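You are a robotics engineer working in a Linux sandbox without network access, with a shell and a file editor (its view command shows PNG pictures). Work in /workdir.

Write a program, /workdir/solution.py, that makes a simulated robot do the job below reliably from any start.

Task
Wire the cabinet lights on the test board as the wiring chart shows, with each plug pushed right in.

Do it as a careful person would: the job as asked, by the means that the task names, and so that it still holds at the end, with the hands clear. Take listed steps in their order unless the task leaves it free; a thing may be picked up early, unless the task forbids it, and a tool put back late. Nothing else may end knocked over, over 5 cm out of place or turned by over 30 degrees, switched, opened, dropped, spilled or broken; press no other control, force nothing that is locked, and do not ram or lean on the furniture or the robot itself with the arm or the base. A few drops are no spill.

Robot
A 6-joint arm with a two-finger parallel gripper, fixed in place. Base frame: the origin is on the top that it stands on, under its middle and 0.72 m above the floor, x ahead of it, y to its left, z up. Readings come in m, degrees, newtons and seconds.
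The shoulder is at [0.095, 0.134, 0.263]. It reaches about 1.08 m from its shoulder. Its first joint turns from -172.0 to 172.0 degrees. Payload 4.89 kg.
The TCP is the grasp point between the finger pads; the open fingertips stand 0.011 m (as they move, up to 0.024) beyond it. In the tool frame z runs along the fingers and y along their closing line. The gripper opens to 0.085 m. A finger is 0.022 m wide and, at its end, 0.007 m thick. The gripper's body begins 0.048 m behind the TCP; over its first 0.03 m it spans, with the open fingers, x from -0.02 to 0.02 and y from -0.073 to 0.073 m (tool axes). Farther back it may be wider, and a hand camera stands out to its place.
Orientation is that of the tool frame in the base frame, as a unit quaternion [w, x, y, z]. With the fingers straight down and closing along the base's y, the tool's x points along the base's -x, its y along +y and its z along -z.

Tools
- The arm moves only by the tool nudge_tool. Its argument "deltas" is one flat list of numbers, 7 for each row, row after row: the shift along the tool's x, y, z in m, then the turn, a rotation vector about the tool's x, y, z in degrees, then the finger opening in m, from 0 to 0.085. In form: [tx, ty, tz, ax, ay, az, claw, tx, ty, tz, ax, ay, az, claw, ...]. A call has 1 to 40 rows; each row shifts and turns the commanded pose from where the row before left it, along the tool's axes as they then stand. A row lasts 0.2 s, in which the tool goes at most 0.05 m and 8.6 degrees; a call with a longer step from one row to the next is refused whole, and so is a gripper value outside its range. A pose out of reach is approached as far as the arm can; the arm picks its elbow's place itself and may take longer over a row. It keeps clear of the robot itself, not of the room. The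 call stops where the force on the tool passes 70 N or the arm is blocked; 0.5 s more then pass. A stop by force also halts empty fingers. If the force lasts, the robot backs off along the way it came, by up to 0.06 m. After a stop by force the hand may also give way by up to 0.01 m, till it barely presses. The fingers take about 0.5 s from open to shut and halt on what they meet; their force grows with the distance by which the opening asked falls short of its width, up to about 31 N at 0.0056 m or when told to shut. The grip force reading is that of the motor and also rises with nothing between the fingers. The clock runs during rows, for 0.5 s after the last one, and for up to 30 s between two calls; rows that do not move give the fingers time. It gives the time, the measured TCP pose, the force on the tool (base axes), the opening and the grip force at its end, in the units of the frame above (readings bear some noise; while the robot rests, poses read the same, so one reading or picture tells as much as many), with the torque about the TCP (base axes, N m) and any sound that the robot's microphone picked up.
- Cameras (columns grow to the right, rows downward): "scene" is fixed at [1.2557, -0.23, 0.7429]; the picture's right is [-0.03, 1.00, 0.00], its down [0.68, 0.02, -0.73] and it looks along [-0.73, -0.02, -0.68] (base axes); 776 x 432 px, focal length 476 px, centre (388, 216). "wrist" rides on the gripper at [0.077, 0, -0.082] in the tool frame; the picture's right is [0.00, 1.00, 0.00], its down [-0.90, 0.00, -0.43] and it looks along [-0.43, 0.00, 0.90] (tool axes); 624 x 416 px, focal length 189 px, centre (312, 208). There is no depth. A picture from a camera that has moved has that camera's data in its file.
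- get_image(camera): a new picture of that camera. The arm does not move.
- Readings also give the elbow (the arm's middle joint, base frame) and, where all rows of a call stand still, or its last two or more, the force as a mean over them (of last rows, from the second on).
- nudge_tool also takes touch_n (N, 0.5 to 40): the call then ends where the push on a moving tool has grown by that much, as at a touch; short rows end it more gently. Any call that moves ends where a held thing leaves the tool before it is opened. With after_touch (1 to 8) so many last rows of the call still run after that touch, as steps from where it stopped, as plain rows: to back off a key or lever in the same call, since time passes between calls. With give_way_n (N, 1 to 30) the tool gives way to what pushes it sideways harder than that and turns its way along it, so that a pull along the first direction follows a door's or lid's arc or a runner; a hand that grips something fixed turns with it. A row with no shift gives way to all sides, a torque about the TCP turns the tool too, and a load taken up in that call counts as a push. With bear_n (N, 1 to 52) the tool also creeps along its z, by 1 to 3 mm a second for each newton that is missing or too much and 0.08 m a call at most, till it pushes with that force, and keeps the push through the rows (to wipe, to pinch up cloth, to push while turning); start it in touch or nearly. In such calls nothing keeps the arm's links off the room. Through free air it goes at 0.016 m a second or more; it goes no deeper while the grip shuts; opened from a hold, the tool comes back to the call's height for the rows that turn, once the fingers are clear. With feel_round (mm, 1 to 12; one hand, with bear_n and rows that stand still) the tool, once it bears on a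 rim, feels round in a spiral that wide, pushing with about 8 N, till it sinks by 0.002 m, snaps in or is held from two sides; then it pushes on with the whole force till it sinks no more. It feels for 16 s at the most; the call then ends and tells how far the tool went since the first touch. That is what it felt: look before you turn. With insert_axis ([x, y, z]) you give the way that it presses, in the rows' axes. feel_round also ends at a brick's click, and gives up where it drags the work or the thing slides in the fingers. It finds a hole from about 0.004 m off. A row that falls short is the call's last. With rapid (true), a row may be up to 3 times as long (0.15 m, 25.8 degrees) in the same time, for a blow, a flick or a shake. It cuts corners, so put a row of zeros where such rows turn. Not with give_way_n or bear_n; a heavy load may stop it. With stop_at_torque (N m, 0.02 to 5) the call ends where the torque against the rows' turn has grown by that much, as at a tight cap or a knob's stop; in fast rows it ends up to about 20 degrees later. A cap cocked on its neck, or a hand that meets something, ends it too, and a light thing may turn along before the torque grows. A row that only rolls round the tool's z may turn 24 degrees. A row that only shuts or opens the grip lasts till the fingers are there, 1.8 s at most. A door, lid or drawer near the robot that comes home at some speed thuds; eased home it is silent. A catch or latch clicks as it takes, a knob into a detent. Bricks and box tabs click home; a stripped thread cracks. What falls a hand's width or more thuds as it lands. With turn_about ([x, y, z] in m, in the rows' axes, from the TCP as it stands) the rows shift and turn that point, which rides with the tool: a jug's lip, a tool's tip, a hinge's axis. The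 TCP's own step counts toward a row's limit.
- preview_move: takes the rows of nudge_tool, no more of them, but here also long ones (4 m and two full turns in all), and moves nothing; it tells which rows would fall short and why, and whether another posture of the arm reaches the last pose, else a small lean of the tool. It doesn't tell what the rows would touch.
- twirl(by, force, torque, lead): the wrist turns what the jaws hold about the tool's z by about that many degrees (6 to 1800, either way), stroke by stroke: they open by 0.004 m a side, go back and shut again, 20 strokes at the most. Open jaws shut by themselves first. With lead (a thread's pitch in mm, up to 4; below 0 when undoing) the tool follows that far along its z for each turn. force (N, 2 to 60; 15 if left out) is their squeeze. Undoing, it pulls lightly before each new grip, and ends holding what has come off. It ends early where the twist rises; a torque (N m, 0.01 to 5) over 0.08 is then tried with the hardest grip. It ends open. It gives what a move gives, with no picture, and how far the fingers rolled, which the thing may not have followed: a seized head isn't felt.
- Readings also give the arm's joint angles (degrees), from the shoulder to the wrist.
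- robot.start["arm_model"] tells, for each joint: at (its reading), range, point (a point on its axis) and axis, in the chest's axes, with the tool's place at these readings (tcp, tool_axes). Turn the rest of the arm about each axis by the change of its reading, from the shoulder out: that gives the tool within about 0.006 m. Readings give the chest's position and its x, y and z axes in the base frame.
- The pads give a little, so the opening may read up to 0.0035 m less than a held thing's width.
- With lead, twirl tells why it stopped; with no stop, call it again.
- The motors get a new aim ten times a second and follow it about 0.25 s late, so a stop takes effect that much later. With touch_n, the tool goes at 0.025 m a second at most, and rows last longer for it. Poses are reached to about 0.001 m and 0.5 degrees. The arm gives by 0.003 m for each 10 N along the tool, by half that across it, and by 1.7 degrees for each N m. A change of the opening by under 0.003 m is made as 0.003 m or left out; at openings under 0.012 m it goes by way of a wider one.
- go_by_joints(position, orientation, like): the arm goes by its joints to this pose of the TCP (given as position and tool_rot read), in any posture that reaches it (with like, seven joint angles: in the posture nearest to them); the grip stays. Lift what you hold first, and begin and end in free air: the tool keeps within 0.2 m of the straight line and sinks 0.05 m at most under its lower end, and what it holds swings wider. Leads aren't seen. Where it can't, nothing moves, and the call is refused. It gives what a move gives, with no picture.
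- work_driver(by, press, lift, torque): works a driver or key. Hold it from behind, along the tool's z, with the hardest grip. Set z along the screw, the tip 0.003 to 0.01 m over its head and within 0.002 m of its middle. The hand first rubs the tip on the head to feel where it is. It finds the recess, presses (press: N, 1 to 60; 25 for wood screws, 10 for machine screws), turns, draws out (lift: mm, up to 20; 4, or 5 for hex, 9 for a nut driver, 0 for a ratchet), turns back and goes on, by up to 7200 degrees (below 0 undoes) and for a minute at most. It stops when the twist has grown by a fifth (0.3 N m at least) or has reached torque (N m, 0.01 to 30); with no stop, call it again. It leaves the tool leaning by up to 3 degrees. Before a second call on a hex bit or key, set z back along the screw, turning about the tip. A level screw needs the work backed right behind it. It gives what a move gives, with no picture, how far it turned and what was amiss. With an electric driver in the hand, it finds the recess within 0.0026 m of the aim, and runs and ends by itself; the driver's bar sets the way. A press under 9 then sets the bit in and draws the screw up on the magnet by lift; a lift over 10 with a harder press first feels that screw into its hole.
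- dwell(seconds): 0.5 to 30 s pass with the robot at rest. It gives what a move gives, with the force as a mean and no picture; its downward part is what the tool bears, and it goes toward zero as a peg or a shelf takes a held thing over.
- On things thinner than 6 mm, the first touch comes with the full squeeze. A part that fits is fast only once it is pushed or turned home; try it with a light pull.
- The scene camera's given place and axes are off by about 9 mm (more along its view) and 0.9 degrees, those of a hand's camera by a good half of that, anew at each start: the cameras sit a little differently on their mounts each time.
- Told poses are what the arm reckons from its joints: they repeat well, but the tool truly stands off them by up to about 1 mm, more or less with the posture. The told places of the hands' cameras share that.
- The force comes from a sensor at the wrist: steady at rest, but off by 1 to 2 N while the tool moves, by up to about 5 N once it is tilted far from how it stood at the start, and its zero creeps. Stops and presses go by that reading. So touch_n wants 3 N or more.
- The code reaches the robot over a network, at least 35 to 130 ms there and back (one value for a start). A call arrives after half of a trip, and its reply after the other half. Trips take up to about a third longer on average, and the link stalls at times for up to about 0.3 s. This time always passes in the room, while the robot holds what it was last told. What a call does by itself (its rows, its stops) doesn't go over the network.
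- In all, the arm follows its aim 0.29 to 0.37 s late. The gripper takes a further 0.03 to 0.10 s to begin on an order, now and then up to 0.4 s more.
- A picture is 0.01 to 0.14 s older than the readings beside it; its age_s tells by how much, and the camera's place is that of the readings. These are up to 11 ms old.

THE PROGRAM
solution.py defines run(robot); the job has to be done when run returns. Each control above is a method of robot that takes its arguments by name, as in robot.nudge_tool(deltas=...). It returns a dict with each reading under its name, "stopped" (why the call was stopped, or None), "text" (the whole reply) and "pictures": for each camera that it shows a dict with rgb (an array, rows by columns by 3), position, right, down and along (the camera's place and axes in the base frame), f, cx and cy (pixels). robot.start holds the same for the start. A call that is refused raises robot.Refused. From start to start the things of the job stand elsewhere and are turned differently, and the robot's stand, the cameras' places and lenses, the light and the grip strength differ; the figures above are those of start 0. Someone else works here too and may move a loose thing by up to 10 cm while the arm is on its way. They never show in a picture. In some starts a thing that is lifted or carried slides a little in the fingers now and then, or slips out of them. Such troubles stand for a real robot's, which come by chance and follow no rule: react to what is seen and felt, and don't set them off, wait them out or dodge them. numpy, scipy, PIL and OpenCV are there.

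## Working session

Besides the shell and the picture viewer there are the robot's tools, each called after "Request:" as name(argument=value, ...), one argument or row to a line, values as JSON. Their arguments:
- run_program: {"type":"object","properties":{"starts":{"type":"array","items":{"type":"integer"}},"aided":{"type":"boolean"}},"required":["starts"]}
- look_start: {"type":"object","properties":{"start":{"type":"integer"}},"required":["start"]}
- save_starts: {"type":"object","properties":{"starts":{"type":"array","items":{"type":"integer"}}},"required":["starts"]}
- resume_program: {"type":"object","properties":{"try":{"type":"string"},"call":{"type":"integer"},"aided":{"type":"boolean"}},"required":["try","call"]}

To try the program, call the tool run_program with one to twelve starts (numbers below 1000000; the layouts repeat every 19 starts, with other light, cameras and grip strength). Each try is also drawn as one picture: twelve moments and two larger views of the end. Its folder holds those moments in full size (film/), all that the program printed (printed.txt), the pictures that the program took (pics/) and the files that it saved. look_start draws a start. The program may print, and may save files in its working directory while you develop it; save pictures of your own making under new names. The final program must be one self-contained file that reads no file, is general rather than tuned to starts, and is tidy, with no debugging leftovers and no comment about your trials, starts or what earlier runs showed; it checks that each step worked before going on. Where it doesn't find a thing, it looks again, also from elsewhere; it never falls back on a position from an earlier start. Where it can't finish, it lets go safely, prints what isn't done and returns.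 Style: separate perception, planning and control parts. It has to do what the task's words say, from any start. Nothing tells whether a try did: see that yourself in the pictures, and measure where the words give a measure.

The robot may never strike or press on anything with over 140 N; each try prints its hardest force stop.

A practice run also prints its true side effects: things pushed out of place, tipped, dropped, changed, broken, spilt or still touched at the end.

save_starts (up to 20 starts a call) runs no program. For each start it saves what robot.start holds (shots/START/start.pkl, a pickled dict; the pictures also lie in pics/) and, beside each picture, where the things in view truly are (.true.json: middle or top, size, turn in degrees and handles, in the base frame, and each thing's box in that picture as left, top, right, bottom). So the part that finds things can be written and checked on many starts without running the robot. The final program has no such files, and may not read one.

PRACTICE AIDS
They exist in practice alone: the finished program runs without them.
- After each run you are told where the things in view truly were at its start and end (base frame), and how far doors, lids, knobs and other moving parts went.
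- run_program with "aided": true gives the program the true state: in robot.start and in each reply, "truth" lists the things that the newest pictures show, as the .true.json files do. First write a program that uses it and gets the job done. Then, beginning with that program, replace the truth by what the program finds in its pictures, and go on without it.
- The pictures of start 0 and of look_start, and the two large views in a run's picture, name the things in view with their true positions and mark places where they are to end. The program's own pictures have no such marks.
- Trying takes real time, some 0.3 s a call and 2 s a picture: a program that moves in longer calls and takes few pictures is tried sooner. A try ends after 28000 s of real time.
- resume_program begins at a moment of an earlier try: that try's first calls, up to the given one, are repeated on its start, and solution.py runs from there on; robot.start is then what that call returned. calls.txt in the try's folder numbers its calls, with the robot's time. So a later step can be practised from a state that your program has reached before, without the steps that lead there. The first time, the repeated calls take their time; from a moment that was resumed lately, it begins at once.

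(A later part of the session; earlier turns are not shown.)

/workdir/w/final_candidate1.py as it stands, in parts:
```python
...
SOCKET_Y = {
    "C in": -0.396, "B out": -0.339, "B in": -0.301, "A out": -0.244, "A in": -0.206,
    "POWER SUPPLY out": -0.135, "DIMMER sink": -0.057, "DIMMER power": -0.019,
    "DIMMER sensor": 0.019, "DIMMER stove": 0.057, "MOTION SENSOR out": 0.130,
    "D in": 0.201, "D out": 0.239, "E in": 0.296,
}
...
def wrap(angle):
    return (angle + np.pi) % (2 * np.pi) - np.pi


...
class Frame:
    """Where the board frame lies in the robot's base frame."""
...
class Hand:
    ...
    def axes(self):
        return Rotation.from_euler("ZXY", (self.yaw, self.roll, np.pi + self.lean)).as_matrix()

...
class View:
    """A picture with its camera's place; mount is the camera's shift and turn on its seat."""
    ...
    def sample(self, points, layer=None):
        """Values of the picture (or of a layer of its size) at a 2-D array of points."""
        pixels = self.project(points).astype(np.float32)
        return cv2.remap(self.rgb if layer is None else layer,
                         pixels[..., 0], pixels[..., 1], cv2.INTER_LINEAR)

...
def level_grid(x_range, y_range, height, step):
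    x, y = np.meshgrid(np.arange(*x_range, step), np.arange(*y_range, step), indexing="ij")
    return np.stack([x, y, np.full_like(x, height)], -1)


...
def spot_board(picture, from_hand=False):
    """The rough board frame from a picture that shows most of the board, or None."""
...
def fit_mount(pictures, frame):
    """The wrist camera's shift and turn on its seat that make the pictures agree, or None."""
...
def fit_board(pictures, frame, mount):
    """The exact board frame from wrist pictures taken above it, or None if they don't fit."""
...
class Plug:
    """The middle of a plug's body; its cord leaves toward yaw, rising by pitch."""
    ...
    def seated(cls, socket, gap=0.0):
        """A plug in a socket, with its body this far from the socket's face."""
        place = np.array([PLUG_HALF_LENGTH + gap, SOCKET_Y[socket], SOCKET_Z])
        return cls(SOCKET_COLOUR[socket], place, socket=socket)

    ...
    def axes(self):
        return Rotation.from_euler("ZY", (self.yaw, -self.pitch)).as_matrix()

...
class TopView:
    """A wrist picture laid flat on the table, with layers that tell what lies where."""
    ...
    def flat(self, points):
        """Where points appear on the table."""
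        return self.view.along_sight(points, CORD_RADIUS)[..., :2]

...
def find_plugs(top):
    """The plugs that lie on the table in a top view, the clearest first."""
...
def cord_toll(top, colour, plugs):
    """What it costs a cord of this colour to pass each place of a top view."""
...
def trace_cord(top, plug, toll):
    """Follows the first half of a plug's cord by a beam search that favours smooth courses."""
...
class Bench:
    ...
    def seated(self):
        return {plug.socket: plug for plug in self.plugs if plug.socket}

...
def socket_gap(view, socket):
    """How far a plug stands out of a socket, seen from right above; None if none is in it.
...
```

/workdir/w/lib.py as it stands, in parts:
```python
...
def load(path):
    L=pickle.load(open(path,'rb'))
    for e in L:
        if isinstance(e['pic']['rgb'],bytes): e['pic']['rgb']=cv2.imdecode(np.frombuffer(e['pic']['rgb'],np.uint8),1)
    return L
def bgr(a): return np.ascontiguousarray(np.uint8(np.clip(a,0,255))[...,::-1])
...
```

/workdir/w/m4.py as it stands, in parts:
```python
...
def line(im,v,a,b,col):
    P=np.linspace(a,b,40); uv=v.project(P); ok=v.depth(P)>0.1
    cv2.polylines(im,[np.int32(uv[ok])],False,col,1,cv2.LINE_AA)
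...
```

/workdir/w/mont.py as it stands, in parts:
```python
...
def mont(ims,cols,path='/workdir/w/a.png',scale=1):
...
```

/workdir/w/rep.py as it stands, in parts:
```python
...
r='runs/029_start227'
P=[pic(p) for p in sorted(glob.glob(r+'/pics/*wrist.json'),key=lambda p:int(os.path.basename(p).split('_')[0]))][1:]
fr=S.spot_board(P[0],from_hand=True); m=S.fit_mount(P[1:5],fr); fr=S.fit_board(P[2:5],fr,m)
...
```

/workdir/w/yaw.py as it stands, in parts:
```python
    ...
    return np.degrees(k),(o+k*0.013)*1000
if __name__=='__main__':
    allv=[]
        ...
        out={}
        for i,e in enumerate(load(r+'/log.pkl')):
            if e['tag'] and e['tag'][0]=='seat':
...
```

View /workdir/w/a.png

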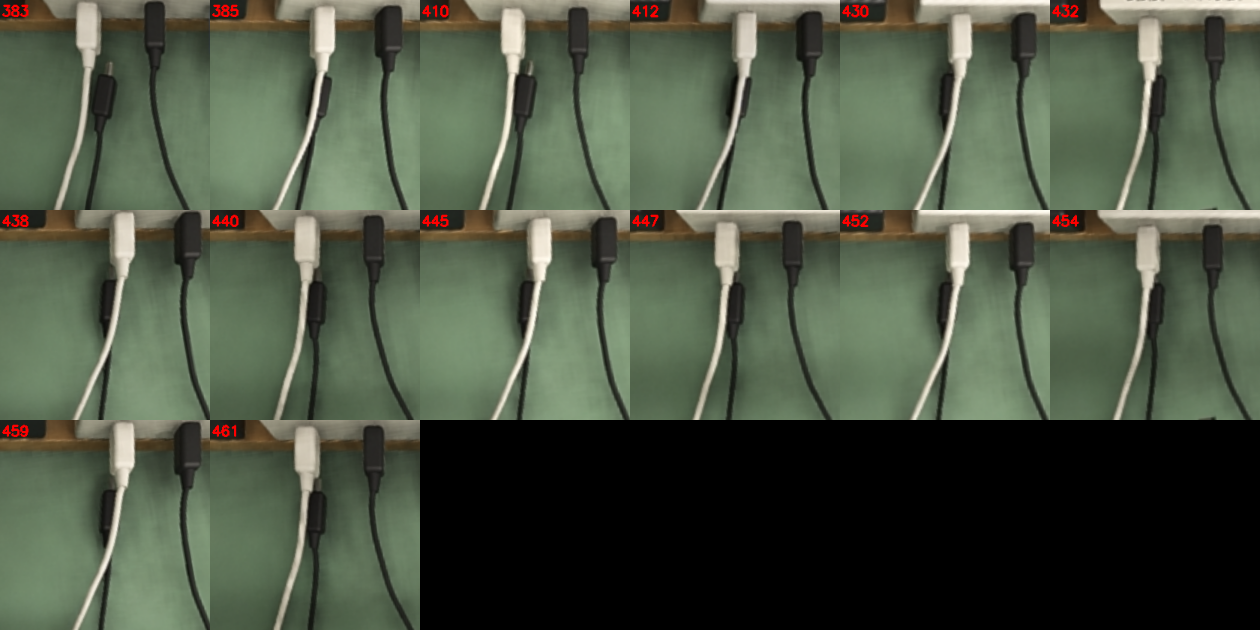

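```bash
cd /workdir; cat > w/flip.py <<'E'
from yaw import *
from dataclasses import replace
from multiprocessing import Pool
def pic(p):
    d=json.load(open(p)); d={k:np.array(v) if isinstance(v,list) else v for k,v in d.items()}
    d['rgb']=cv2.imread(p[:-4]+'png')[...,::-1].copy(); d['n']=int(os.path.basename(p).split('_')[0]); return d
def one(r,i,v,seated):
    out=[]; top=S.TopView(v,v.place,0.36,0.001); se=[S.Plug.seated(s) for s in seated]
    found=[p for p in S.find_plugs(top) if abs(p.place[1]-v.place[1])<0.22 and not any(np.linalg.norm(top.flat(p.place)-top.flat(o.place))<0.016 for o in se)]
    tolls={c:S.cord_toll(top,c,found+se) for c in top.cords}
    for p in found:
        a=S.trace_cord(top,p,tolls[p.colour]).costs.min()
        b=S.trace_cord(top,replace(p,yaw=S.wrap(p.yaw+np.pi)),tolls[p.colour]).costs.min() if a>10 else np.nan
        im=None
        if b<a:
            im=bgr(v.sample(S.level_grid((p.place[0]-0.06,p.place[0]+0.06),(p.place[1]-0.06,p.place[1]+0.06),0.006,0.0008)))[:150,:150].copy()
            cv2.line(im,(75,75),(int(75+28*np.sin(p.yaw)),int(75+28*np.cos(p.yaw))),(0,0,255),1); cv2.putText(im,'%s:%d %.0f>%.0f'%(r.split('start')[1],i,a,b),(2,146),0,0.4,(0,0,255),1)
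        out.append((r,i,p.colour,p.doubt,a,b,im))
    return out
def job(r):
    cv2.setNumThreads(1); out=[]
    if os.path.exists(r+'/log.pkl'):
        for i,e in enumerate(load(r+'/log.pkl')):
            if e['tag'] and e['tag'][0]=='glance': out+=one(r,i,S.View(e['pic'],S.Frame(*e['frame']),e['mount']),e['tag'][1])
    else:
        P=[pic(p) for p in sorted(glob.glob(r+'/pics/*wrist.json'),key=lambda p:int(os.path.basename(p).split('_')[0]))][1:]
        fr=S.spot_board(P[0],from_hand=True); m=S.fit_mount(P[1:5],fr); fr=S.fit_board(P[2:5],fr,m); se=set()
        for p in P[5:]:
            v=S.View(p,fr,m); s=min(S.SOCKET_Y,key=lambda s:abs(S.SOCKET_Y[s]-v.place[1]))
            if abs(v.place[0])<0.015 and abs(v.place[2]-0.18)<0.02 and abs(v.place[1]-S.SOCKET_Y[s])<0.012 and v.axes[1,0]>0.85:
                if S.socket_gap(v,s) is not None: se.add(s)
            elif v.place[2]>0.24: out+=one(r,p['n'],v,se)
    return out
if __name__=='__main__':
    res=sum(Pool(2).map(job,sys.argv[1:],1),[]); pickle.dump(res,open('w/flip.pkl','wb'))
    a=np.array([x[4] for x in res]); print(len(a),np.percentile(a,[50,90,95,99]),(a>10).sum(),(a>20).sum())
    ims=[x[6] for x in res if x[6] is not None]; print(len(ims)); mont(ims[:80],10)
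E
OMP_NUM_THREADS=1 OPENBLAS_NUM_THREADS=1 timeout 560 python3 w/flip.py runs/02[12]_* runs/025_* $(ls -d runs/02[6-9]_* | grep -v "start116\|start212")
```

```text
2314 [ 3.219  7.641 10.189 17.358] 123 16
18
```

View /workdir/w/a.png

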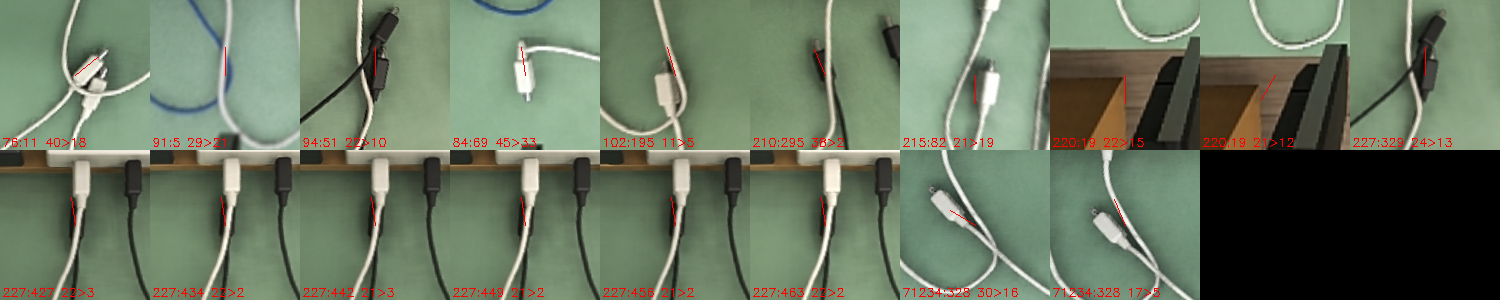

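```bash
cd /workdir && cmp solution.py w/final_candidate1.py && echo same && wc -l src/*.py solution.py && cat mk.sh && ls runs | tail -15
```

```text
same
   131 src/a_head.py
   221 src/b_board.py
   395 src/c_leads.py
   246 src/d_plan.py
   144 src/e_arm.py
   183 src/f_skills.py
   249 src/g_job.py
    15 src/x_exp.py
    41 src/x_fault.py
    28 src/x_survey.py
    21 src/z_dbg.py
  1551 solution.py
  3225 total
#!/bin/bash
./build.sh $1 src/a_head.py src/b_board.py src/c_leads.py src/d_plan.py src/e_arm.py src/f_skills.py src/g_job.py
028_start219
028_start220
028_start221
028_start222
028_start231
029_start223
029_start225
029_start226
029_start227
029_start380
029_start5003
029_start71234
029_start9914
030_start5003
031_start227
```

```bash
cd /workdir && cat src/a_head.py src/b_board.py
```

```text
"""Wire the cabinet lights on the test board as the wiring chart shows.

Parts: job data, perception, planning, control, and the job itself.
Unless noted, places are in the board frame: its origin is on the table under the middle
of the dimmer's front face, x points out of the sockets, y along the board, z up.
"""
import itertools
from collections import Counter
from dataclasses import dataclass, replace
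from functools import cached_property
from typing import Optional

import cv2
import numpy as np
from scipy import ndimage
from scipy.optimize import least_squares, linear_sum_assignment
from scipy.spatial import cKDTree
from scipy.spatial.distance import cdist
from scipy.spatial.transform import Rotation

# ======================================================================================
# Job data
# ======================================================================================

CHART = (
    ("black", "POWER SUPPLY out", "DIMMER power"),
    ("blue", "MOTION SENSOR out", "DIMMER sensor"),
    ("white", "DIMMER sink", "A in"),
    ("white", "A out", "B in"),
    ("white", "B out", "C in"),
    ("white", "DIMMER stove", "D in"),
    ("white", "D out", "E in"),
)
PARTNER = {a: b for _, *ends in CHART for a, b in (ends, ends[::-1])}
SOCKET_COLOUR = {socket: colour for colour, *ends in CHART for socket in ends}
LEAD_COUNT = Counter(colour for colour, _, _ in CHART)
SOCKET_Y = {
    "C in": -0.396, "B out": -0.339, "B in": -0.301, "A out": -0.244, "A in": -0.206,
    "POWER SUPPLY out": -0.135, "DIMMER sink": -0.057, "DIMMER power": -0.019,
    "DIMMER sensor": 0.019, "DIMMER stove": 0.057, "MOTION SENSOR out": 0.130,
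    "D in": 0.201, "D out": 0.239, "E in": 0.296,
}
SOCKET_Z = 0.026
# Middle, width and brightness of each module's top: C, B, A, supply, dimmer, sensor, D, E.
MODULES = ((-0.415, 0.076, 0.9), (-0.320, 0.076, 0.9), (-0.225, 0.076, 0.9),
           (-0.135, 0.070, 0.2), (0.0, 0.164, 0.9), (0.130, 0.058, 0.55),
           (0.220, 0.076, 0.9), (0.315, 0.076, 0.9))
MODULE_BACK, MODULE_FRONT, MODULE_TOP = -0.078, -0.002, 0.040
BOARD_BACK, BOARD_ENDS = -0.112, (-0.465, 0.385)

PLUG_HALF_WIDTH, PLUG_HALF_LENGTH, RELIEF_LENGTH = 0.006, 0.013, 0.010
PIN_LENGTH = {"white": 0.010, "black": 0.010, "blue": 0.014}
PIN_RADIUS = {"white": 0.00275, "black": 0.00275, "blue": 0.00175}
# How far from the socket a seated plug's body is seen to end, and the leeway on that.
SEATED_SHOULDER = {"white": 0.0243, "black": 0.0238, "blue": 0.0238}
SEATED_TOLERANCE = 0.0008
CORD_RADIUS, CORD_LENGTH, CORD_PULL = 0.0018, 0.288, 7.0
PLUG_OUTLINE = ((-0.013, -0.007), (-0.013, 0.007), (0.013, 0.007), (0.013, -0.007))
UNPAIRED = 40.0

FINGER_REACH, FINGER_HALF_WIDTH, FINGER_THICKNESS = 0.024, 0.011, 0.007
OPENING = 0.021
CAMERA_ON_HAND = np.array([0.077, 0.0, -0.082])
CAMERA_AXES = np.array([(0.0, 1.0, 0.0), (-0.90, 0.0, -0.43), (-0.43, 0.0, 0.90)]).T

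UP = np.array([0.0, 0.0, 1.0])


def turn_z(angle):
    return Rotation.from_rotvec(angle * UP).as_matrix()


def heading(angle):
    """Level unit vector(s) at the given angle(s)."""
    return np.stack([np.cos(angle), np.sin(angle)], -1)


def wrap(angle):
    return (angle + np.pi) % (2 * np.pi) - np.pi


@dataclass
class Frame:
    """Where the board frame lies in the robot's base frame."""
    x: float = 0.0
    y: float = 0.0
    yaw: float = 0.0

    def to_base(self, point, axes):
        turn = turn_z(self.yaw)
        return turn @ point + (self.x, self.y, 0.0), turn @ axes

    def from_base(self, point, axes):
        turn = turn_z(-self.yaw)
        return turn @ (np.asarray(point) - (self.x, self.y, 0.0)), turn @ axes


@dataclass
class Hand:
    """A pose of the TCP. The camera's side of the hand faces away from yaw; lean tips the
    fingers from straight down toward the camera's side, roll tips them sideways."""
    place: np.ndarray
    yaw: float = 0.0
    lean: float = 0.0
    roll: float = 0.0

    def __post_init__(self):
        self.place = np.array(self.place, float)

    @property
    def axes(self):
        return Rotation.from_euler("ZXY", (self.yaw, self.roll, np.pi + self.lean)).as_matrix()

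    @classmethod
    def from_axes(cls, place, axes):
        yaw, roll, lean = Rotation.from_matrix(axes).as_euler("ZXY")
        return cls(place, yaw, wrap(lean - np.pi), roll)

    def shifted(self, x=0.0, y=0.0, z=0.0):
        return replace(self, place=self.place + (x, y, z))

    def stepped(self, x=0.0, y=0.0, z=0.0):
        """Shifted along the tool's own axes."""
        return self.shifted(*self.axes @ (x, y, z))

    def at_height(self, z):
        return self.shifted(z=z - self.place[2])

    def backed_up(self, z):
        """Drawn back along the fingers till it is at least this high."""
        return self.stepped(z=max(z - self.place[2], 0.0) / self.axes[2, 2])


# ======================================================================================
# Perception: cameras and the board
# ======================================================================================

class View:
    """A picture with its camera's place; mount is the camera's shift and turn on its seat."""

    def __init__(self, picture, frame=Frame(), mount=np.zeros(6)):
        told = np.stack([picture["right"], picture["down"], picture["along"]], 1)
        told = Rotation.from_matrix(told).as_matrix()
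        self.place, self.axes = frame.from_base(
            picture["position"] + told @ mount[:3],
            told @ Rotation.from_rotvec(mount[3:]).as_matrix())
        self.picture = picture
        self.focal = picture["f"]
        self.centre = np.array([picture["cx"], picture["cy"]]) - 0.5

    @cached_property
    def rgb(self):
        return np.ascontiguousarray(self.picture["rgb"], np.float32)

    def project(self, points):
        local = (np.asarray(points) - self.place) @ self.axes
        return self.centre + self.focal * local[..., :2] / np.maximum(local[..., 2:], 1e-3)

    def depth(self, points):
        return (np.asarray(points) - self.place) @ self.axes[:, 2]

    def along_sight(self, points, height):
        """Where the lines of sight through the points meet a level plane."""
        rays = np.asarray(points) - self.place
        return self.place + rays * (height - self.place[2]) / rays[..., 2:]

    def on_level(self, pixels, height):
        """Where the rays of the pixels meet a level plane."""
        local = np.c_[(pixels - self.centre) / self.focal, np.ones(len(pixels))]
        return self.along_sight(self.place + local @ self.axes.T, height)

    def sample(self, points, layer=None):
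        """Values of the picture (or of a layer of its size) at a 2-D array of points."""
        pixels = self.project(points).astype(np.float32)
        return cv2.remap(self.rgb if layer is None else layer,
                         pixels[..., 0], pixels[..., 1], cv2.INTER_LINEAR)

    def sees(self, points, free=None):
        """Which of a 2-D array of points lie in the picture, or in its free part."""
        layer = np.ones(self.rgb.shape[:2], np.float32) if free is None else free
        return self.sample(points, layer) > 0.99


def level_grid(x_range, y_range, height, step):
    x, y = np.meshgrid(np.arange(*x_range, step), np.arange(*y_range, step), indexing="ij")
    return np.stack([x, y, np.full_like(x, height)], -1)


def greenness(rgb):
    return (rgb[..., 1] - (rgb[..., 0] + rgb[..., 2]) / 2) / (rgb[..., 1] + 12)


def past_hand(right, down):
    """Which of the wrist camera's lines of sight pass the hand with its fingers nearly shut."""
    return down < np.interp(abs(right), (0.22, 0.33, 0.54, 1.5), (0.06, 0.29, 0.31, 1.02))


def clear_of_hand(view):
    """The part of a wrist picture that the hand leaves free."""
    rows, columns = np.indices(view.rgb.shape[:2])
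    right, down = (columns - view.centre[0]) / view.focal, (rows - view.centre[1]) / view.focal
    return np.float32(past_hand(right, down))


def board_patterns(points):
    """The brightness along the row of modules and the greenness round the board, as seen
    from above, each with the region in which it holds."""
    x, y = points[..., 0], points[..., 1]

    def near_board(margin):
        return ((x > BOARD_BACK - margin) & (x < margin)
                & (y > BOARD_ENDS[0] - margin) & (y < BOARD_ENDS[1] + margin))

    row = (x < MODULE_FRONT) & (x > MODULE_BACK)
    bright = np.full(x.shape, 0.55)
    for middle, width, shade in MODULES:
        bright[row & (abs(y - middle) < width / 2)] = shade
    around = near_board(0.03)
    return (bright, around), (bright, around & row), (1.0 * ~near_board(0.0), around)


def match_board(rgb, seen, grid, yaw):
    """Best place of the board, turned by yaw, in a top view: (quality, x, y, yaw)."""
    step = grid[1, 0, 0] - grid[0, 0, 0]
    half = abs(turn_z(yaw)[:2, :2]) @ (0.14, 0.5)
    stencil = level_grid((-half[0], half[0]), (-half[1], half[1]), 0.0, step)
    layers = rgb.mean(-1), rgb.mean(-1), np.clip(greenness(rgb), 0.0, 0.15)
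    score = 0.0
    for layer, (pattern, region) in zip(layers, board_patterns(stencil @ turn_z(yaw))):
        layer = np.float32(np.where(seen, layer - layer[seen].mean(), 0.0))
        weight = np.float32(region / region.sum())
        pattern = np.float32((pattern - pattern[region].mean()) / pattern[region].std())
        mean, square, product = (
            cv2.matchTemplate(a, b, cv2.TM_CCORR)
            for a, b in ((layer, weight), (layer ** 2, weight), (layer, weight * pattern)))
        score += product / np.sqrt(np.maximum(square - mean ** 2, 0) + 0.1 * layer.var() + 1e-6)
    best = np.unravel_index(score.argmax(), score.shape)
    return (score[best] / len(layers), *(grid[best][:2] + half), yaw)


def spot_board(picture, from_hand=False):
    """The rough board frame from a picture that shows most of the board, or None."""
    view = View(picture)
    free = clear_of_hand(view) if from_hand else None

    def matches(step, angles):
        grid = level_grid((-1.35, 1.35), (-1.35, 1.35), 0.03, step)
        rgb, seen = view.sample(grid), view.sees(grid, free)
        return sorted((match_board(rgb, seen, grid, np.radians(a)) for a in angles), reverse=True)

    best = np.degrees(matches(0.01, range(0, 360, 4))[0][3])
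    quality, x, y, yaw = matches(0.005, np.add.outer((best, best + 180), np.arange(-3, 4)).ravel())[0]
    #DBG dbg('spot', quality, x, y, yaw)
    return Frame(x, y, wrap(yaw)) if quality > 0.3 else None


def shared_features(pictures, frame):
    """For each two pictures, the pixels at which both show the same print on the modules."""
    step = 0.0007
    grid = level_grid((MODULE_BACK - 0.02, 0.02), BOARD_ENDS, MODULE_TOP, step)
    sift, features = cv2.SIFT_create(), []
    for picture in pictures:
        view = View(picture, frame)
        usable = view.sees(grid, clear_of_hand(view))
        usable &= np.linalg.norm(grid - view.place, axis=-1) < 0.27
        keys, marks = sift.detectAndCompute(np.uint8(view.sample(grid).mean(-1)), np.uint8(usable))
        places = np.array([(key.pt[1], key.pt[0], 0.25) for key in keys]).reshape(-1, 3)
        places = grid[0, 0] + (places - 0.25) * step
        features.append((places, view.project(places), marks))
    shared = {}
    for (i, a), (j, b) in itertools.combinations(enumerate(features), 2):
        if min(len(a[0]), len(b[0])) < 5:
            continue
        unlike = cdist(a[2], b[2]) + 1e4 * (cdist(a[0], b[0]) > 0.035)
        ranked = np.sort(unlike, 1)
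        good = (ranked[:, 0] < 220) & (ranked[:, 0] < 0.7 * ranked[:, 1])
        shared[i, j] = a[1][good], b[1][unlike.argmin(1)[good]]
    return shared


def fit_mount(pictures, frame):
    """The wrist camera's shift and turn on its seat that make the pictures agree, or None."""
    shared = shared_features(pictures, frame)
    spread = np.array([0.005, 0.005, 0.008, 0.01, 0.01, 0.01])

    def misfit(mount):
        views = [View(picture, frame, mount) for picture in pictures]
        errors = [(views[i].on_level(a, MODULE_TOP) - views[j].on_level(b, MODULE_TOP))[:, :2].ravel()
                  for (i, j), (a, b) in shared.items()]
        return np.concatenate(errors + [0.0005 * mount / spread]) * 1000

    mount = np.zeros(6)
    for scale in (3.0, 0.5):
        fit = least_squares(misfit, mount, loss="cauchy", f_scale=scale, x_scale=spread)
        mount = fit.x
    return mount if (abs(fit.fun) < 0.7).sum() > 150 else None


def module_edges(view):
    """Where a view shows the white modules' top edges against what lies below them.

    Gives the points of the nominal outline, its outward normals, and the points as seen."""
    points, normals = [], []
    for middle, width, shade in MODULES:
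        across = np.arange(MODULE_BACK + 0.008, MODULE_FRONT - 0.006, 0.004)
        along = middle + np.arange(-width / 2 + 0.008, width / 2 - 0.006, 0.004)
        edges = [([(x, middle + s * width / 2) for x in across], (0, s, 0)) for s in (-1, 1)]
        edges += [([(x, y) for y in along], (s, 0, 0)) for x, s in ((MODULE_FRONT, 1), (MODULE_BACK, -1))]
        for places, normal in edges if shade > 0.7 else ():
            points += [(x, y, MODULE_TOP) for x, y in places]
            normals += [normal] * len(places)
    points, normals = np.array(points), np.array(normals, float)
    sight = view.place - points
    lean = (sight * normals).sum(1) / sight[:, 2]
    bare = (lean < 0.02) & (np.hypot(sight[:, 0], sight[:, 1]) < 1.2 * sight[:, 2])
    bare &= (normals[:, 1] == 0) | (lean > -0.5)
    blue, free = cv2.GaussianBlur(view.rgb[..., 2], (0, 0), 0.6), clear_of_hand(view)
    offsets = np.linspace(-0.004, 0.004, 55)
    inner, outer = (points[:, None] + (offsets[:, None] + d) * normals[:, None] for d in (-7e-4, 7e-4))
    profile = view.sample(inner, blue) - view.sample(outer, blue)
    peak = profile.max(1)
    weight = np.clip(profile - 0.6 * peak[:, None], 0, None) + 1e-9
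    seen = points + ((weight @ offsets) / weight.sum(1))[:, None] * normals
    good = bare & view.sees(outer, free).all(1) & view.sees(inner, free).all(1)
    good &= (peak > 15) & (np.maximum(profile[:, 0], profile[:, -1]) < 0.6 * peak)
    return points[good], normals[good], seen[good]


def fit_board(pictures, frame, mount):
    """The exact board frame from wrist pictures taken above it, or None if they don't fit."""
    def moved(x, y, yaw):
        place, _ = frame.to_base(np.array([x, y, 0.0]), np.eye(3))
        return Frame(place[0], place[1], frame.yaw + yaw)

    views = [View(picture, frame, mount) for picture in pictures]
    grid = level_grid((-0.22, 0.22), (-0.56, 0.56), MODULE_TOP, 0.002)
    nearness = np.array([view.sees(grid, clear_of_hand(view))
                         / np.linalg.norm(grid - view.place, axis=-1) for view in views])
    rgb = np.choose(nearness.argmax(0)[..., None], [view.sample(grid) for view in views])
    frame = moved(*max(match_board(rgb, nearness.max(0) > 0, grid, yaw)
                       for yaw in np.radians(np.arange(-3, 3.1, 0.5)))[1:])
    for _ in range(3):
        edges = [module_edges(View(picture, frame, mount)) for picture in pictures]
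        points, normals, seen = (np.concatenate(part) for part in zip(*edges))
        if min((normals[:, 0] != 0).sum(), (normals[:, 1] != 0).sum()) < 25:
            return None
        effect = np.c_[normals[:, :2], np.cross(points, normals)[:, 2], np.ones(len(points))]
        errors = ((seen - points) * normals).sum(1)
        fit = least_squares(lambda change: (effect @ change - errors) * 1000, np.zeros(4),
                            loss="cauchy", f_scale=0.5, x_scale=1e-3)
        frame = moved(*fit.x[:3])
    return frame if np.median(abs(fit.fun)) < 0.7 else None
```

```bash
cd /workdir && cat src/c_leads.py
```

```text
# ======================================================================================
# Perception: plugs and cords
# ======================================================================================

@dataclass(eq=False)
class Plug:
    """The middle of a plug's body; its cord leaves toward yaw, rising by pitch."""
    colour: str
    place: np.ndarray
    yaw: float = 0.0
    pitch: float = 0.0
    doubt: float = 0.0
    socket: Optional[str] = None
    trace: Optional["Trace"] = None

    @classmethod
    def seated(cls, socket, gap=0.0):
        """A plug in a socket, with its body this far from the socket's face."""
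        place = np.array([PLUG_HALF_LENGTH + gap, SOCKET_Y[socket], SOCKET_Z])
        return cls(SOCKET_COLOUR[socket], place, socket=socket)

    @property
    def axes(self):
        return Rotation.from_euler("ZY", (self.yaw, -self.pitch)).as_matrix()

    def at(self, points):
        """Board places of points given toward the plug's cord, across it and upward."""
        return self.place + np.asarray(points) @ self.axes.T

    def local(self, places):
        """How far places on the table lie toward the plug's cord and across it."""
        return (places[..., :2] - self.place[:2]) @ turn_z(self.yaw)[:2, :2]

    def distance(self, other):
        return np.linalg.norm((self.place - other.place)[:2])

    @property
    def raised(self):
        """Whether the plug rests on something or hangs by its cord."""
        return self.place[2] > PLUG_HALF_WIDTH + 0.0028 or abs(self.pitch) > np.radians(5)

    @property
    def stuck_in(self):
        """The socket that holds the plug's pin, going by the plug's place, or None."""
        return next((socket for socket in SOCKET_Y
                     if np.linalg.norm(self.place - Plug.seated(socket, 0.004).place) < 0.009), None)

    @property
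    def tail(self):
        return self.at((PLUG_HALF_LENGTH + RELIEF_LENGTH, 0.0, 0.0))


@dataclass(eq=False)
class Trace:
    """Courses that the first half of a plug's cord may take, with each one's last state."""
    courses: list
    states: np.ndarray
    costs: np.ndarray


@dataclass(eq=False)
class Lead:
    """Two plugs and the course of the cord from the first to the second."""
    plugs: tuple
    cord: np.ndarray
    cost: float
    certainty: float = 0.0

    def seen_from(self, plug):
        """The other plug, and the cord's course toward it."""
        return (self.plugs[1], self.cord) if plug is self.plugs[0] else (self.plugs[0], self.cord[::-1])


def ramp(values, low, high):
    """0 at low, 1 at high, level beyond."""
    return np.clip((values - low) / (high - low), 0.0, 1.0)


def patch(along, across, step=0.002):
    """Points that cover a range along a plug and, on both its sides, a range across it."""
    half = level_grid((along[0], along[1] + 1e-6), (across[0], across[1] + 1e-6), 0.0, step)
    return np.concatenate([half, half * (1, -1, 1)]).reshape(-1, 3)


class TopView:
    """A wrist picture laid flat on the table, with layers that tell what lies where."""

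    def __init__(self, view, middle, reach, step):
        self.view, self.step = view, step
        self.grid = level_grid((max(middle[0] - reach, -0.02), min(middle[0] + reach, 0.37)),
                               (middle[1] - reach, middle[1] + reach), CORD_RADIUS, step)
        self.known = np.float32(view.sees(self.grid, clear_of_hand(view)) & (self.grid[..., 0] > 0.004))
        rgb = view.sample(self.grid)
        ground = np.float32(cv2.medianBlur(np.uint8(rgb), 2 * int(0.022 / step) + 1))
        rgb = cv2.GaussianBlur(rgb, (0, 0), 0.0005 / step)
        red, green, blue = np.moveaxis((rgb + 4) / (ground + 4), -1, 0)
        table = cv2.morphologyEx(ramp(greenness(ground), 0.05, 0.08), cv2.MORPH_CLOSE,
                                 np.ones_like(self.disc(0.02)))
        self.table = cv2.erode(table, self.disc(0.009))
        self.grey = ramp(greenness(rgb) / np.maximum(greenness(ground), 0.05), 0.8, 0.4) * self.table
        white = np.maximum(ramp(np.minimum(red, blue), 1.05, 1.35), 0.7 * self.grey * ramp(green, 0.6, 0.8))
        black = np.maximum(ramp(green, 0.7, 0.4), self.grey * ramp(green, 0.8, 0.6))
        black = cv2.morphologyEx(black, cv2.MORPH_CLOSE, self.disc(0.001))
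        self.bodies = self._by_colour(white, black, ramp(blue / red, 1.25, 1.75))
        self.cords = self._by_colour(white, ramp(green, 0.88, 0.6), ramp(blue / red, 1.08, 1.4))

    def _by_colour(self, white, black, blue):
        return {"white": white * (1 - blue) * self.known, "black": black * (1 - blue) * self.known,
                "blue": blue * self.known}

    def disc(self, radius):
        return cv2.getStructuringElement(cv2.MORPH_ELLIPSE, (2 * round(radius / self.step) + 1,) * 2)

    def bridged(self, colour):
        """The bodies of one colour, filled in where cords of other colours lie across them."""
        own = self.bodies[colour]
        others = np.maximum.reduce([layer for layer in self.bodies.values() if layer is not own])
        cords = ramp(cv2.morphologyEx(others, cv2.MORPH_TOPHAT, self.disc(0.004)), 0.5, 0.9)
        filled = cv2.morphologyEx(own, cv2.MORPH_CLOSE, self.disc(0.009))
        return np.maximum(own, np.minimum(filled, cv2.dilate(cords, self.disc(0.002))))

    def flat(self, points):
        """Where points appear on the table."""
        return self.view.along_sight(points, CORD_RADIUS)[..., :2]

    def raised(self, courses, height):
        """The true places of courses that sink from a height to the table."""
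        sunk = ramp(np.arange(courses.shape[1]), 0, 24)
        rise = (height - CORD_RADIUS) * (1 + np.cos(np.pi * sunk)) / 2
        return np.float32(courses + (self.view.place[:2] - courses) * rise[:, None] / self.view.place[2])

    def read(self, layer, places, outside=0.0):
        """A layer's values at places on the table."""
        cells = np.moveaxis((places - self.grid[0, 0, :2]) / self.step, -1, 0)
        return ndimage.map_coordinates(layer, cells, order=1, cval=outside)


PLUG_SURROUNDS = (
    (0.5, patch((0.014, 0.022), (0.001, 0.001))),
    (0.2, patch((0.024, 0.030), (0.0, 0.0))),
    (-0.3, patch((0.020, 0.028), (0.007, 0.009))),
    (-0.4, patch((-0.023, -0.019), (0.004, 0.008))),
    (-0.2, patch((-0.032, -0.026), (0.001, 0.003))),
)


def find_plugs(top):
    """The plugs that lie on the table in a top view, the clearest first."""
    yaws = np.radians(np.arange(0, 360, 7.5))
    turns = np.array([turn_z(yaw).T for yaw in yaws])
    every = (slice(None, None, round(0.002 / top.step)),) * 2
    hits = []
    for colour, layer in top.bodies.items():
        core = cv2.erode(top.bridged(colour), top.disc(0.004)) * top.table
        places = top.view.along_sight(top.grid[every][core[every] > 0.4], PLUG_HALF_WIDTH)

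        def cover(values, points):
            return top.read(values, top.flat(places[:, None, None] + points @ turns)).mean(-1)

        body = cover(ramp(core, 0.2, 0.7), patch((-0.008, 0.008), (0.001, 0.001)))
        score = body + sum(weight * cover(top.cords[colour] if weight > 0 else layer, points)
                           for weight, points in PLUG_SURROUNDS)
        hits += [Plug(colour, place, wrap(yaws[row.argmax()]), doubt=1.7 - row.max())
                 for place, row in zip(places, score * (body > 0.55)) if row.max() > 0.9]
    plugs = []
    for plug in sorted(hits, key=lambda hit: hit.doubt):
        if not any((abs(other.local(plug.place)) < (0.026, 0.010)).all() for other in plugs):
            plugs.append(plug)
            #DBG plug.score = 1.7 - plug.doubt
    return plugs


def outline_distances(plug, camera, places):
    """How far outside a plug (below 0: inside) a camera sees the places: outside its lit
    parts, and outside all of it, with the sides that may lie in shade."""
    eye, rays = (camera - plug.place) @ plug.axes, (places - camera) @ plug.axes

    def box(height, start, end, half_width, taper=0.0, rounding=0.0015):
        along, across = (eye[:2] + rays[:, :2] * (height - eye[2]) / rays[:, 2:]).T
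        over = np.stack([abs(along - (start + end) / 2) - (end - start) / 2,
                         abs(across) - half_width + taper * (along - start)]) + rounding
        return np.hypot(*np.maximum(over, 0)) + np.minimum(over.max(0), 0) - rounding

    end, shoulder = PLUG_HALF_LENGTH, PLUG_HALF_WIDTH - 0.001
    lit = np.minimum.reduce([box(shoulder, -end, end, PLUG_HALF_WIDTH),
                             box(0.0, end - 0.002, end + RELIEF_LENGTH + 0.003, 0.0042, taper=0.15),
                             box(0.0, -end - PIN_LENGTH[plug.colour], 0.0, PIN_RADIUS[plug.colour])])
    return np.array([lit, np.minimum(lit, box(-shoulder, -end, end, PLUG_HALF_WIDTH))])


def fit_plug(tops, guess):
    """The plug's pose that best explains its outline in the views, and the misfit left.

    The plug is taken to lie flat on the table unless the views clearly show it raised."""
    def posed(values):
        return Plug(guess.colour, values[:3], values[3], values[4])

    samples = []
    for top in tops:
        near = abs(guess.local(top.grid - top.view.along_sight(guess.place, CORD_RADIUS) + guess.place))
        near = (near < (0.036, 0.016)).all(-1) & (top.known > 0)
        samples.append((top.view.place, top.grid[near], np.maximum(top.bodies[guess.colour], top.grey)[near]))

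    def errors(values, leeway):
        (_, _, z, _, pitch, swell), parts = values, []
        for camera, places, solid in samples:
            outside = outline_distances(posed(values), camera, places) - swell
            least, most = 0.5 - 0.5 * np.tanh(outside / 0.0008)
            parts += [np.maximum(least - solid, 0), 0.7 * np.maximum(solid - most, 0)]
        rise = z - PLUG_HALF_WIDTH
        sunk = max(PLUG_HALF_LENGTH * abs(pitch) - rise - 0.001, 0.0)
        unlikely = rise / 0.002 / leeway, pitch / 0.1 / leeway, swell / 0.0003, sunk / 0.0001
        return np.concatenate(parts + [unlikely])

    values = [*guess.place, guess.yaw, guess.pitch, 0.0]
    for leeway in (1.0, 0.005):
        values = least_squares(errors, values, x_scale=(0.001, 0.001, 0.001, 0.05, 0.05, 0.001),
                               max_nfev=30, args=(leeway,)).x
        plug = posed(values)
        #DBG if leeway == 1.0: free = (round(values[2] * 1000, 1), round(np.degrees(values[4]), 1))
        if plug.raised:
            break
    gaps = np.concatenate([1 - solid[outline_distances(plug, camera, places)[0] < 0]
                           for camera, places, solid in samples] + [[1.0]])
    #DBG plug.free = free
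    return plug, gaps.mean()


def cord_toll(top, colour, plugs):
    """What it costs a cord of this colour to pass each place of a top view."""
    own = top.cords[colour].copy()
    hidden = np.maximum.reduce([1 - top.known] + [0.9 * layer for layer in top.bodies.values()])
    for plug in plugs:
        corners = top.flat(plug.at([(u, v, 0) for u, v in PLUG_OUTLINE]))
        cv2.fillPoly(own, [np.int32((corners - top.grid[0, 0, :2])[:, ::-1] / top.step)], 0.0)
    toll = 3.0 * np.minimum(ramp(own, 0.7, 0.0), 1 - 0.85 * hidden)
    return toll + 0.3 * (1 - cv2.GaussianBlur(own, (0, 0), 0.001 / top.step))


def trace_cord(top, plug, toll):
    """Follows the first half of a plug's cord by a beam search that favours smooth courses."""
    stride, beam = 0.004, 700
    bends = np.radians([-12, -6, -3, 0, 3, 6, 12])
    side, turn = (a.ravel() for a in np.meshgrid(np.linspace(-3, 3, 7), np.linspace(-3, 3, 7)))
    places = top.flat(plug.tail) + 0.001 * side[:, None] * heading(plug.yaw + np.pi / 2)
    angles, curves, costs = plug.yaw + 0.12 * turn, 0 * turn, 0.1 * (side ** 2 + turn ** 2)
    courses, fronts = places[:, None], []
    for length in np.arange(stride, CORD_LENGTH / 2 + 0.018, stride):
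        parent, change = np.repeat(np.arange(len(costs)), len(bends)), np.tile(bends, len(costs))
        curves = curves[parent] + change
        angles = angles[parent] + curves
        move = stride * heading(angles - curves / 2)
        places = places[parent] + move
        costs = costs[parent] + 2.0 * curves ** 2 + 25.0 * change ** 2
        costs += (top.read(toll, places, 0.8) + top.read(toll, places - move / 2, 0.8)) / 2
        order = np.argsort(costs)
        cells = np.round(np.c_[places / 0.002, angles / 0.13])[order] @ (4e6, 2e3, 1)
        keep = order[np.sort(np.unique(cells, return_index=True)[1])[:beam]]
        places, angles, curves, costs = places[keep], angles[keep], curves[keep], costs[keep]
        courses = np.concatenate([courses[parent[keep]], places[:, None]], 1)
        if length > CORD_LENGTH / 2 - 0.026:
            surplus = np.full(len(keep), length - CORD_LENGTH / 2)
            states = np.c_[places / 0.003, heading(angles) / 0.3, surplus / 0.009]
            fronts.append((top.raised(courses, plug.tail[2]), states, costs))
    courses, states, costs = zip(*fronts)
    return Trace(list(itertools.chain(*courses)), np.concatenate(states), np.concatenate(costs))


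def join(first, second):
    """The cheapest lead of the right length whose halves start at these plugs, or None."""
    a, b = first.trace, second.trace
    if first.colour != second.colour or first.distance(second) > CORD_LENGTH + 0.05:
        return None
    tree = cKDTree(np.c_[b.states * (1, 1, -1, -1, -1), np.sqrt(b.costs)])
    gap, partner = tree.query(np.c_[a.states, 0 * a.costs], distance_upper_bound=np.sqrt(2 * UNPAIRED))
    costs = gap ** 2 + a.costs
    best = costs.argmin()
    if costs[best] > 2 * UNPAIRED:
        return None
    cord = np.concatenate([a.courses[best], b.courses[partner[best]][-2::-1]])
    return Lead((first, second), cord, costs[best])


def pair_up(plugs, known_pairs):
    """The leads that explain the plugs best, each with its lead over the best rival reading."""
    leads = {pair: lead for pair in itertools.combinations(plugs, 2) if (lead := join(*pair))}
    for pair, lead in leads.items():
        lead.cost += pair[0].distance(pair[1]) / 0.025 + 40.0 * sum(plug.doubt ** 2 for plug in pair)
        lead.cost -= 5.0 * any(all(min(plug.distance(old) for plug in pair) < 0.02 for old in known)
                               for known in known_pairs)

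    def readings(rest):
        if not rest:
            yield 0.0, ()
            return
        yield from ((cost + UNPAIRED, chosen) for cost, chosen in readings(rest[1:]))
        for mate in rest[1:]:
            if lead := leads.get((rest[0], mate)):
                for cost, chosen in readings([plug for plug in rest[1:] if plug is not mate]):
                    yield cost + lead.cost, (lead, *chosen)

    best = []
    for colour, count in LEAD_COUNT.items():
        own = [plug for plug in plugs if plug.colour == colour]
        ranked = sorted(readings(own), key=lambda reading: reading[0])
        for lead in ranked[0][1]:
            lead.certainty = next(cost for cost, chosen in ranked if lead not in chosen) - ranked[0][0]
            best.append(lead)
        left = [plug for plug in own if not any(plug in lead.plugs for lead in best)]
        if len(left) == 2 and len(own) == 2 * count:
            halves = [plug.trace.courses[plug.trace.costs.argmin()] for plug in left]
            best.append(Lead(tuple(left), np.concatenate([halves[0], halves[1][::-1]]), 2 * UNPAIRED))
    return best


class Bench:
    """What is known of the plugs and leads, kept up to date from pictures taken above them."""

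    FIELD = 0.21

    def __init__(self):
        self.plugs, self.leads = [], []

    @property
    def loose(self):
        return [plug for plug in self.plugs if not plug.socket]

    @property
    def seated(self):
        return {plug.socket: plug for plug in self.plugs if plug.socket}

    @property
    def unpaired(self):
        return [plug for plug in self.plugs if not self.lead_of(plug)]

    def lead_of(self, plug):
        return next((lead for lead in self.leads if plug in lead.plugs), None)

    def seat(self, plug, socket):
        """Notes that a plug now sits in a socket."""
        plug.place, plug.yaw, plug.doubt = Plug.seated(socket).place, 0.0, 0.0
        plug.socket, plug.trace = socket, None

    def forget(self, plug):
        """Notes that a plug is no longer where it was."""
        self.plugs = [other for other in self.plugs if other is not plug]
        self.leads = [lead for lead in self.leads if plug not in lead.plugs]

    def update(self, view):
        """Replaces what was known of the strip of the table under a camera."""
        def aside(plug):
            return abs(plug.place[1] - view.place[1])

        top = TopView(view, view.place, 0.36, 0.001)
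        seated = [plug for plug in self.seated.values() if aside(plug) < self.FIELD or not plug.trace]
        found = [plug for plug in find_plugs(top) if aside(plug) < self.FIELD + 0.01
                 and not any(np.linalg.norm(top.flat(plug.place) - top.flat(other.place)) < 0.016
                             for other in self.seated.values())]
        kept = [old for old in self.loose
                if aside(old) > self.FIELD and all(old.distance(plug) > 0.012 for plug in found)]
        tolls = {colour: cord_toll(top, colour, found + seated) for colour in top.cords}
        for plug in found + seated:
            plug.trace = trace_cord(top, plug, tolls[plug.colour])
        self.plugs = list(self.seated.values()) + kept + found
        self.leads = pair_up(self.plugs, [lead.plugs for lead in self.leads])
        missing = LEAD_COUNT - Counter(lead.plugs[0].colour for lead in self.leads)
        self.plugs = [plug for plug in self.plugs
                      if plug.socket or self.lead_of(plug) or plug.colour in missing]
        #DBG self.top = top


def socket_gap(view, socket):
    """How far a plug stands out of a socket, seen from right above; None if none is in it.

    Both its shoulders are read, since a cord or another plug may show beside one of them."""
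    step, y = 0.0002, SOCKET_Y[socket]
    grid = level_grid((0.016, 0.040), (y - 0.007, y + 0.007), SOCKET_Z + PLUG_HALF_WIDTH, step)
    rgb, x, across = view.sample(grid), grid[:, 0, 0], grid[0, :, 1] - y
    body = rgb[x < 0.021][:, abs(across) < 0.003].mean((0, 1))
    if greenness(body) > np.percentile(greenness(rgb[x > 0.03][:, abs(across) > 0.005]), 70) - 0.05:
        return None
    gaps = []
    for side in (-1, 1):
        shoulder = rgb[:, abs(side * across - 0.0045) < 0.0006].mean(1)
        change = np.linalg.norm(ndimage.gaussian_filter1d(shoulder, 0.0005 / step, 0, order=1), axis=1)
        steep, _ = ndimage.label(change > 0.6 * change.max())
        gaps.append(np.average(x, weights=change * (steep == 1)) - SEATED_SHOULDER[SOCKET_COLOUR[socket]])
    return np.mean(gaps) if np.ptp(gaps) < 0.002 else min(gaps, key=abs)


def right_in(gap):
    """Whether a reading of socket_gap shows a plug that is pushed right in."""
    return gap is not None and gap < 2 * SEATED_TOLERANCE
```

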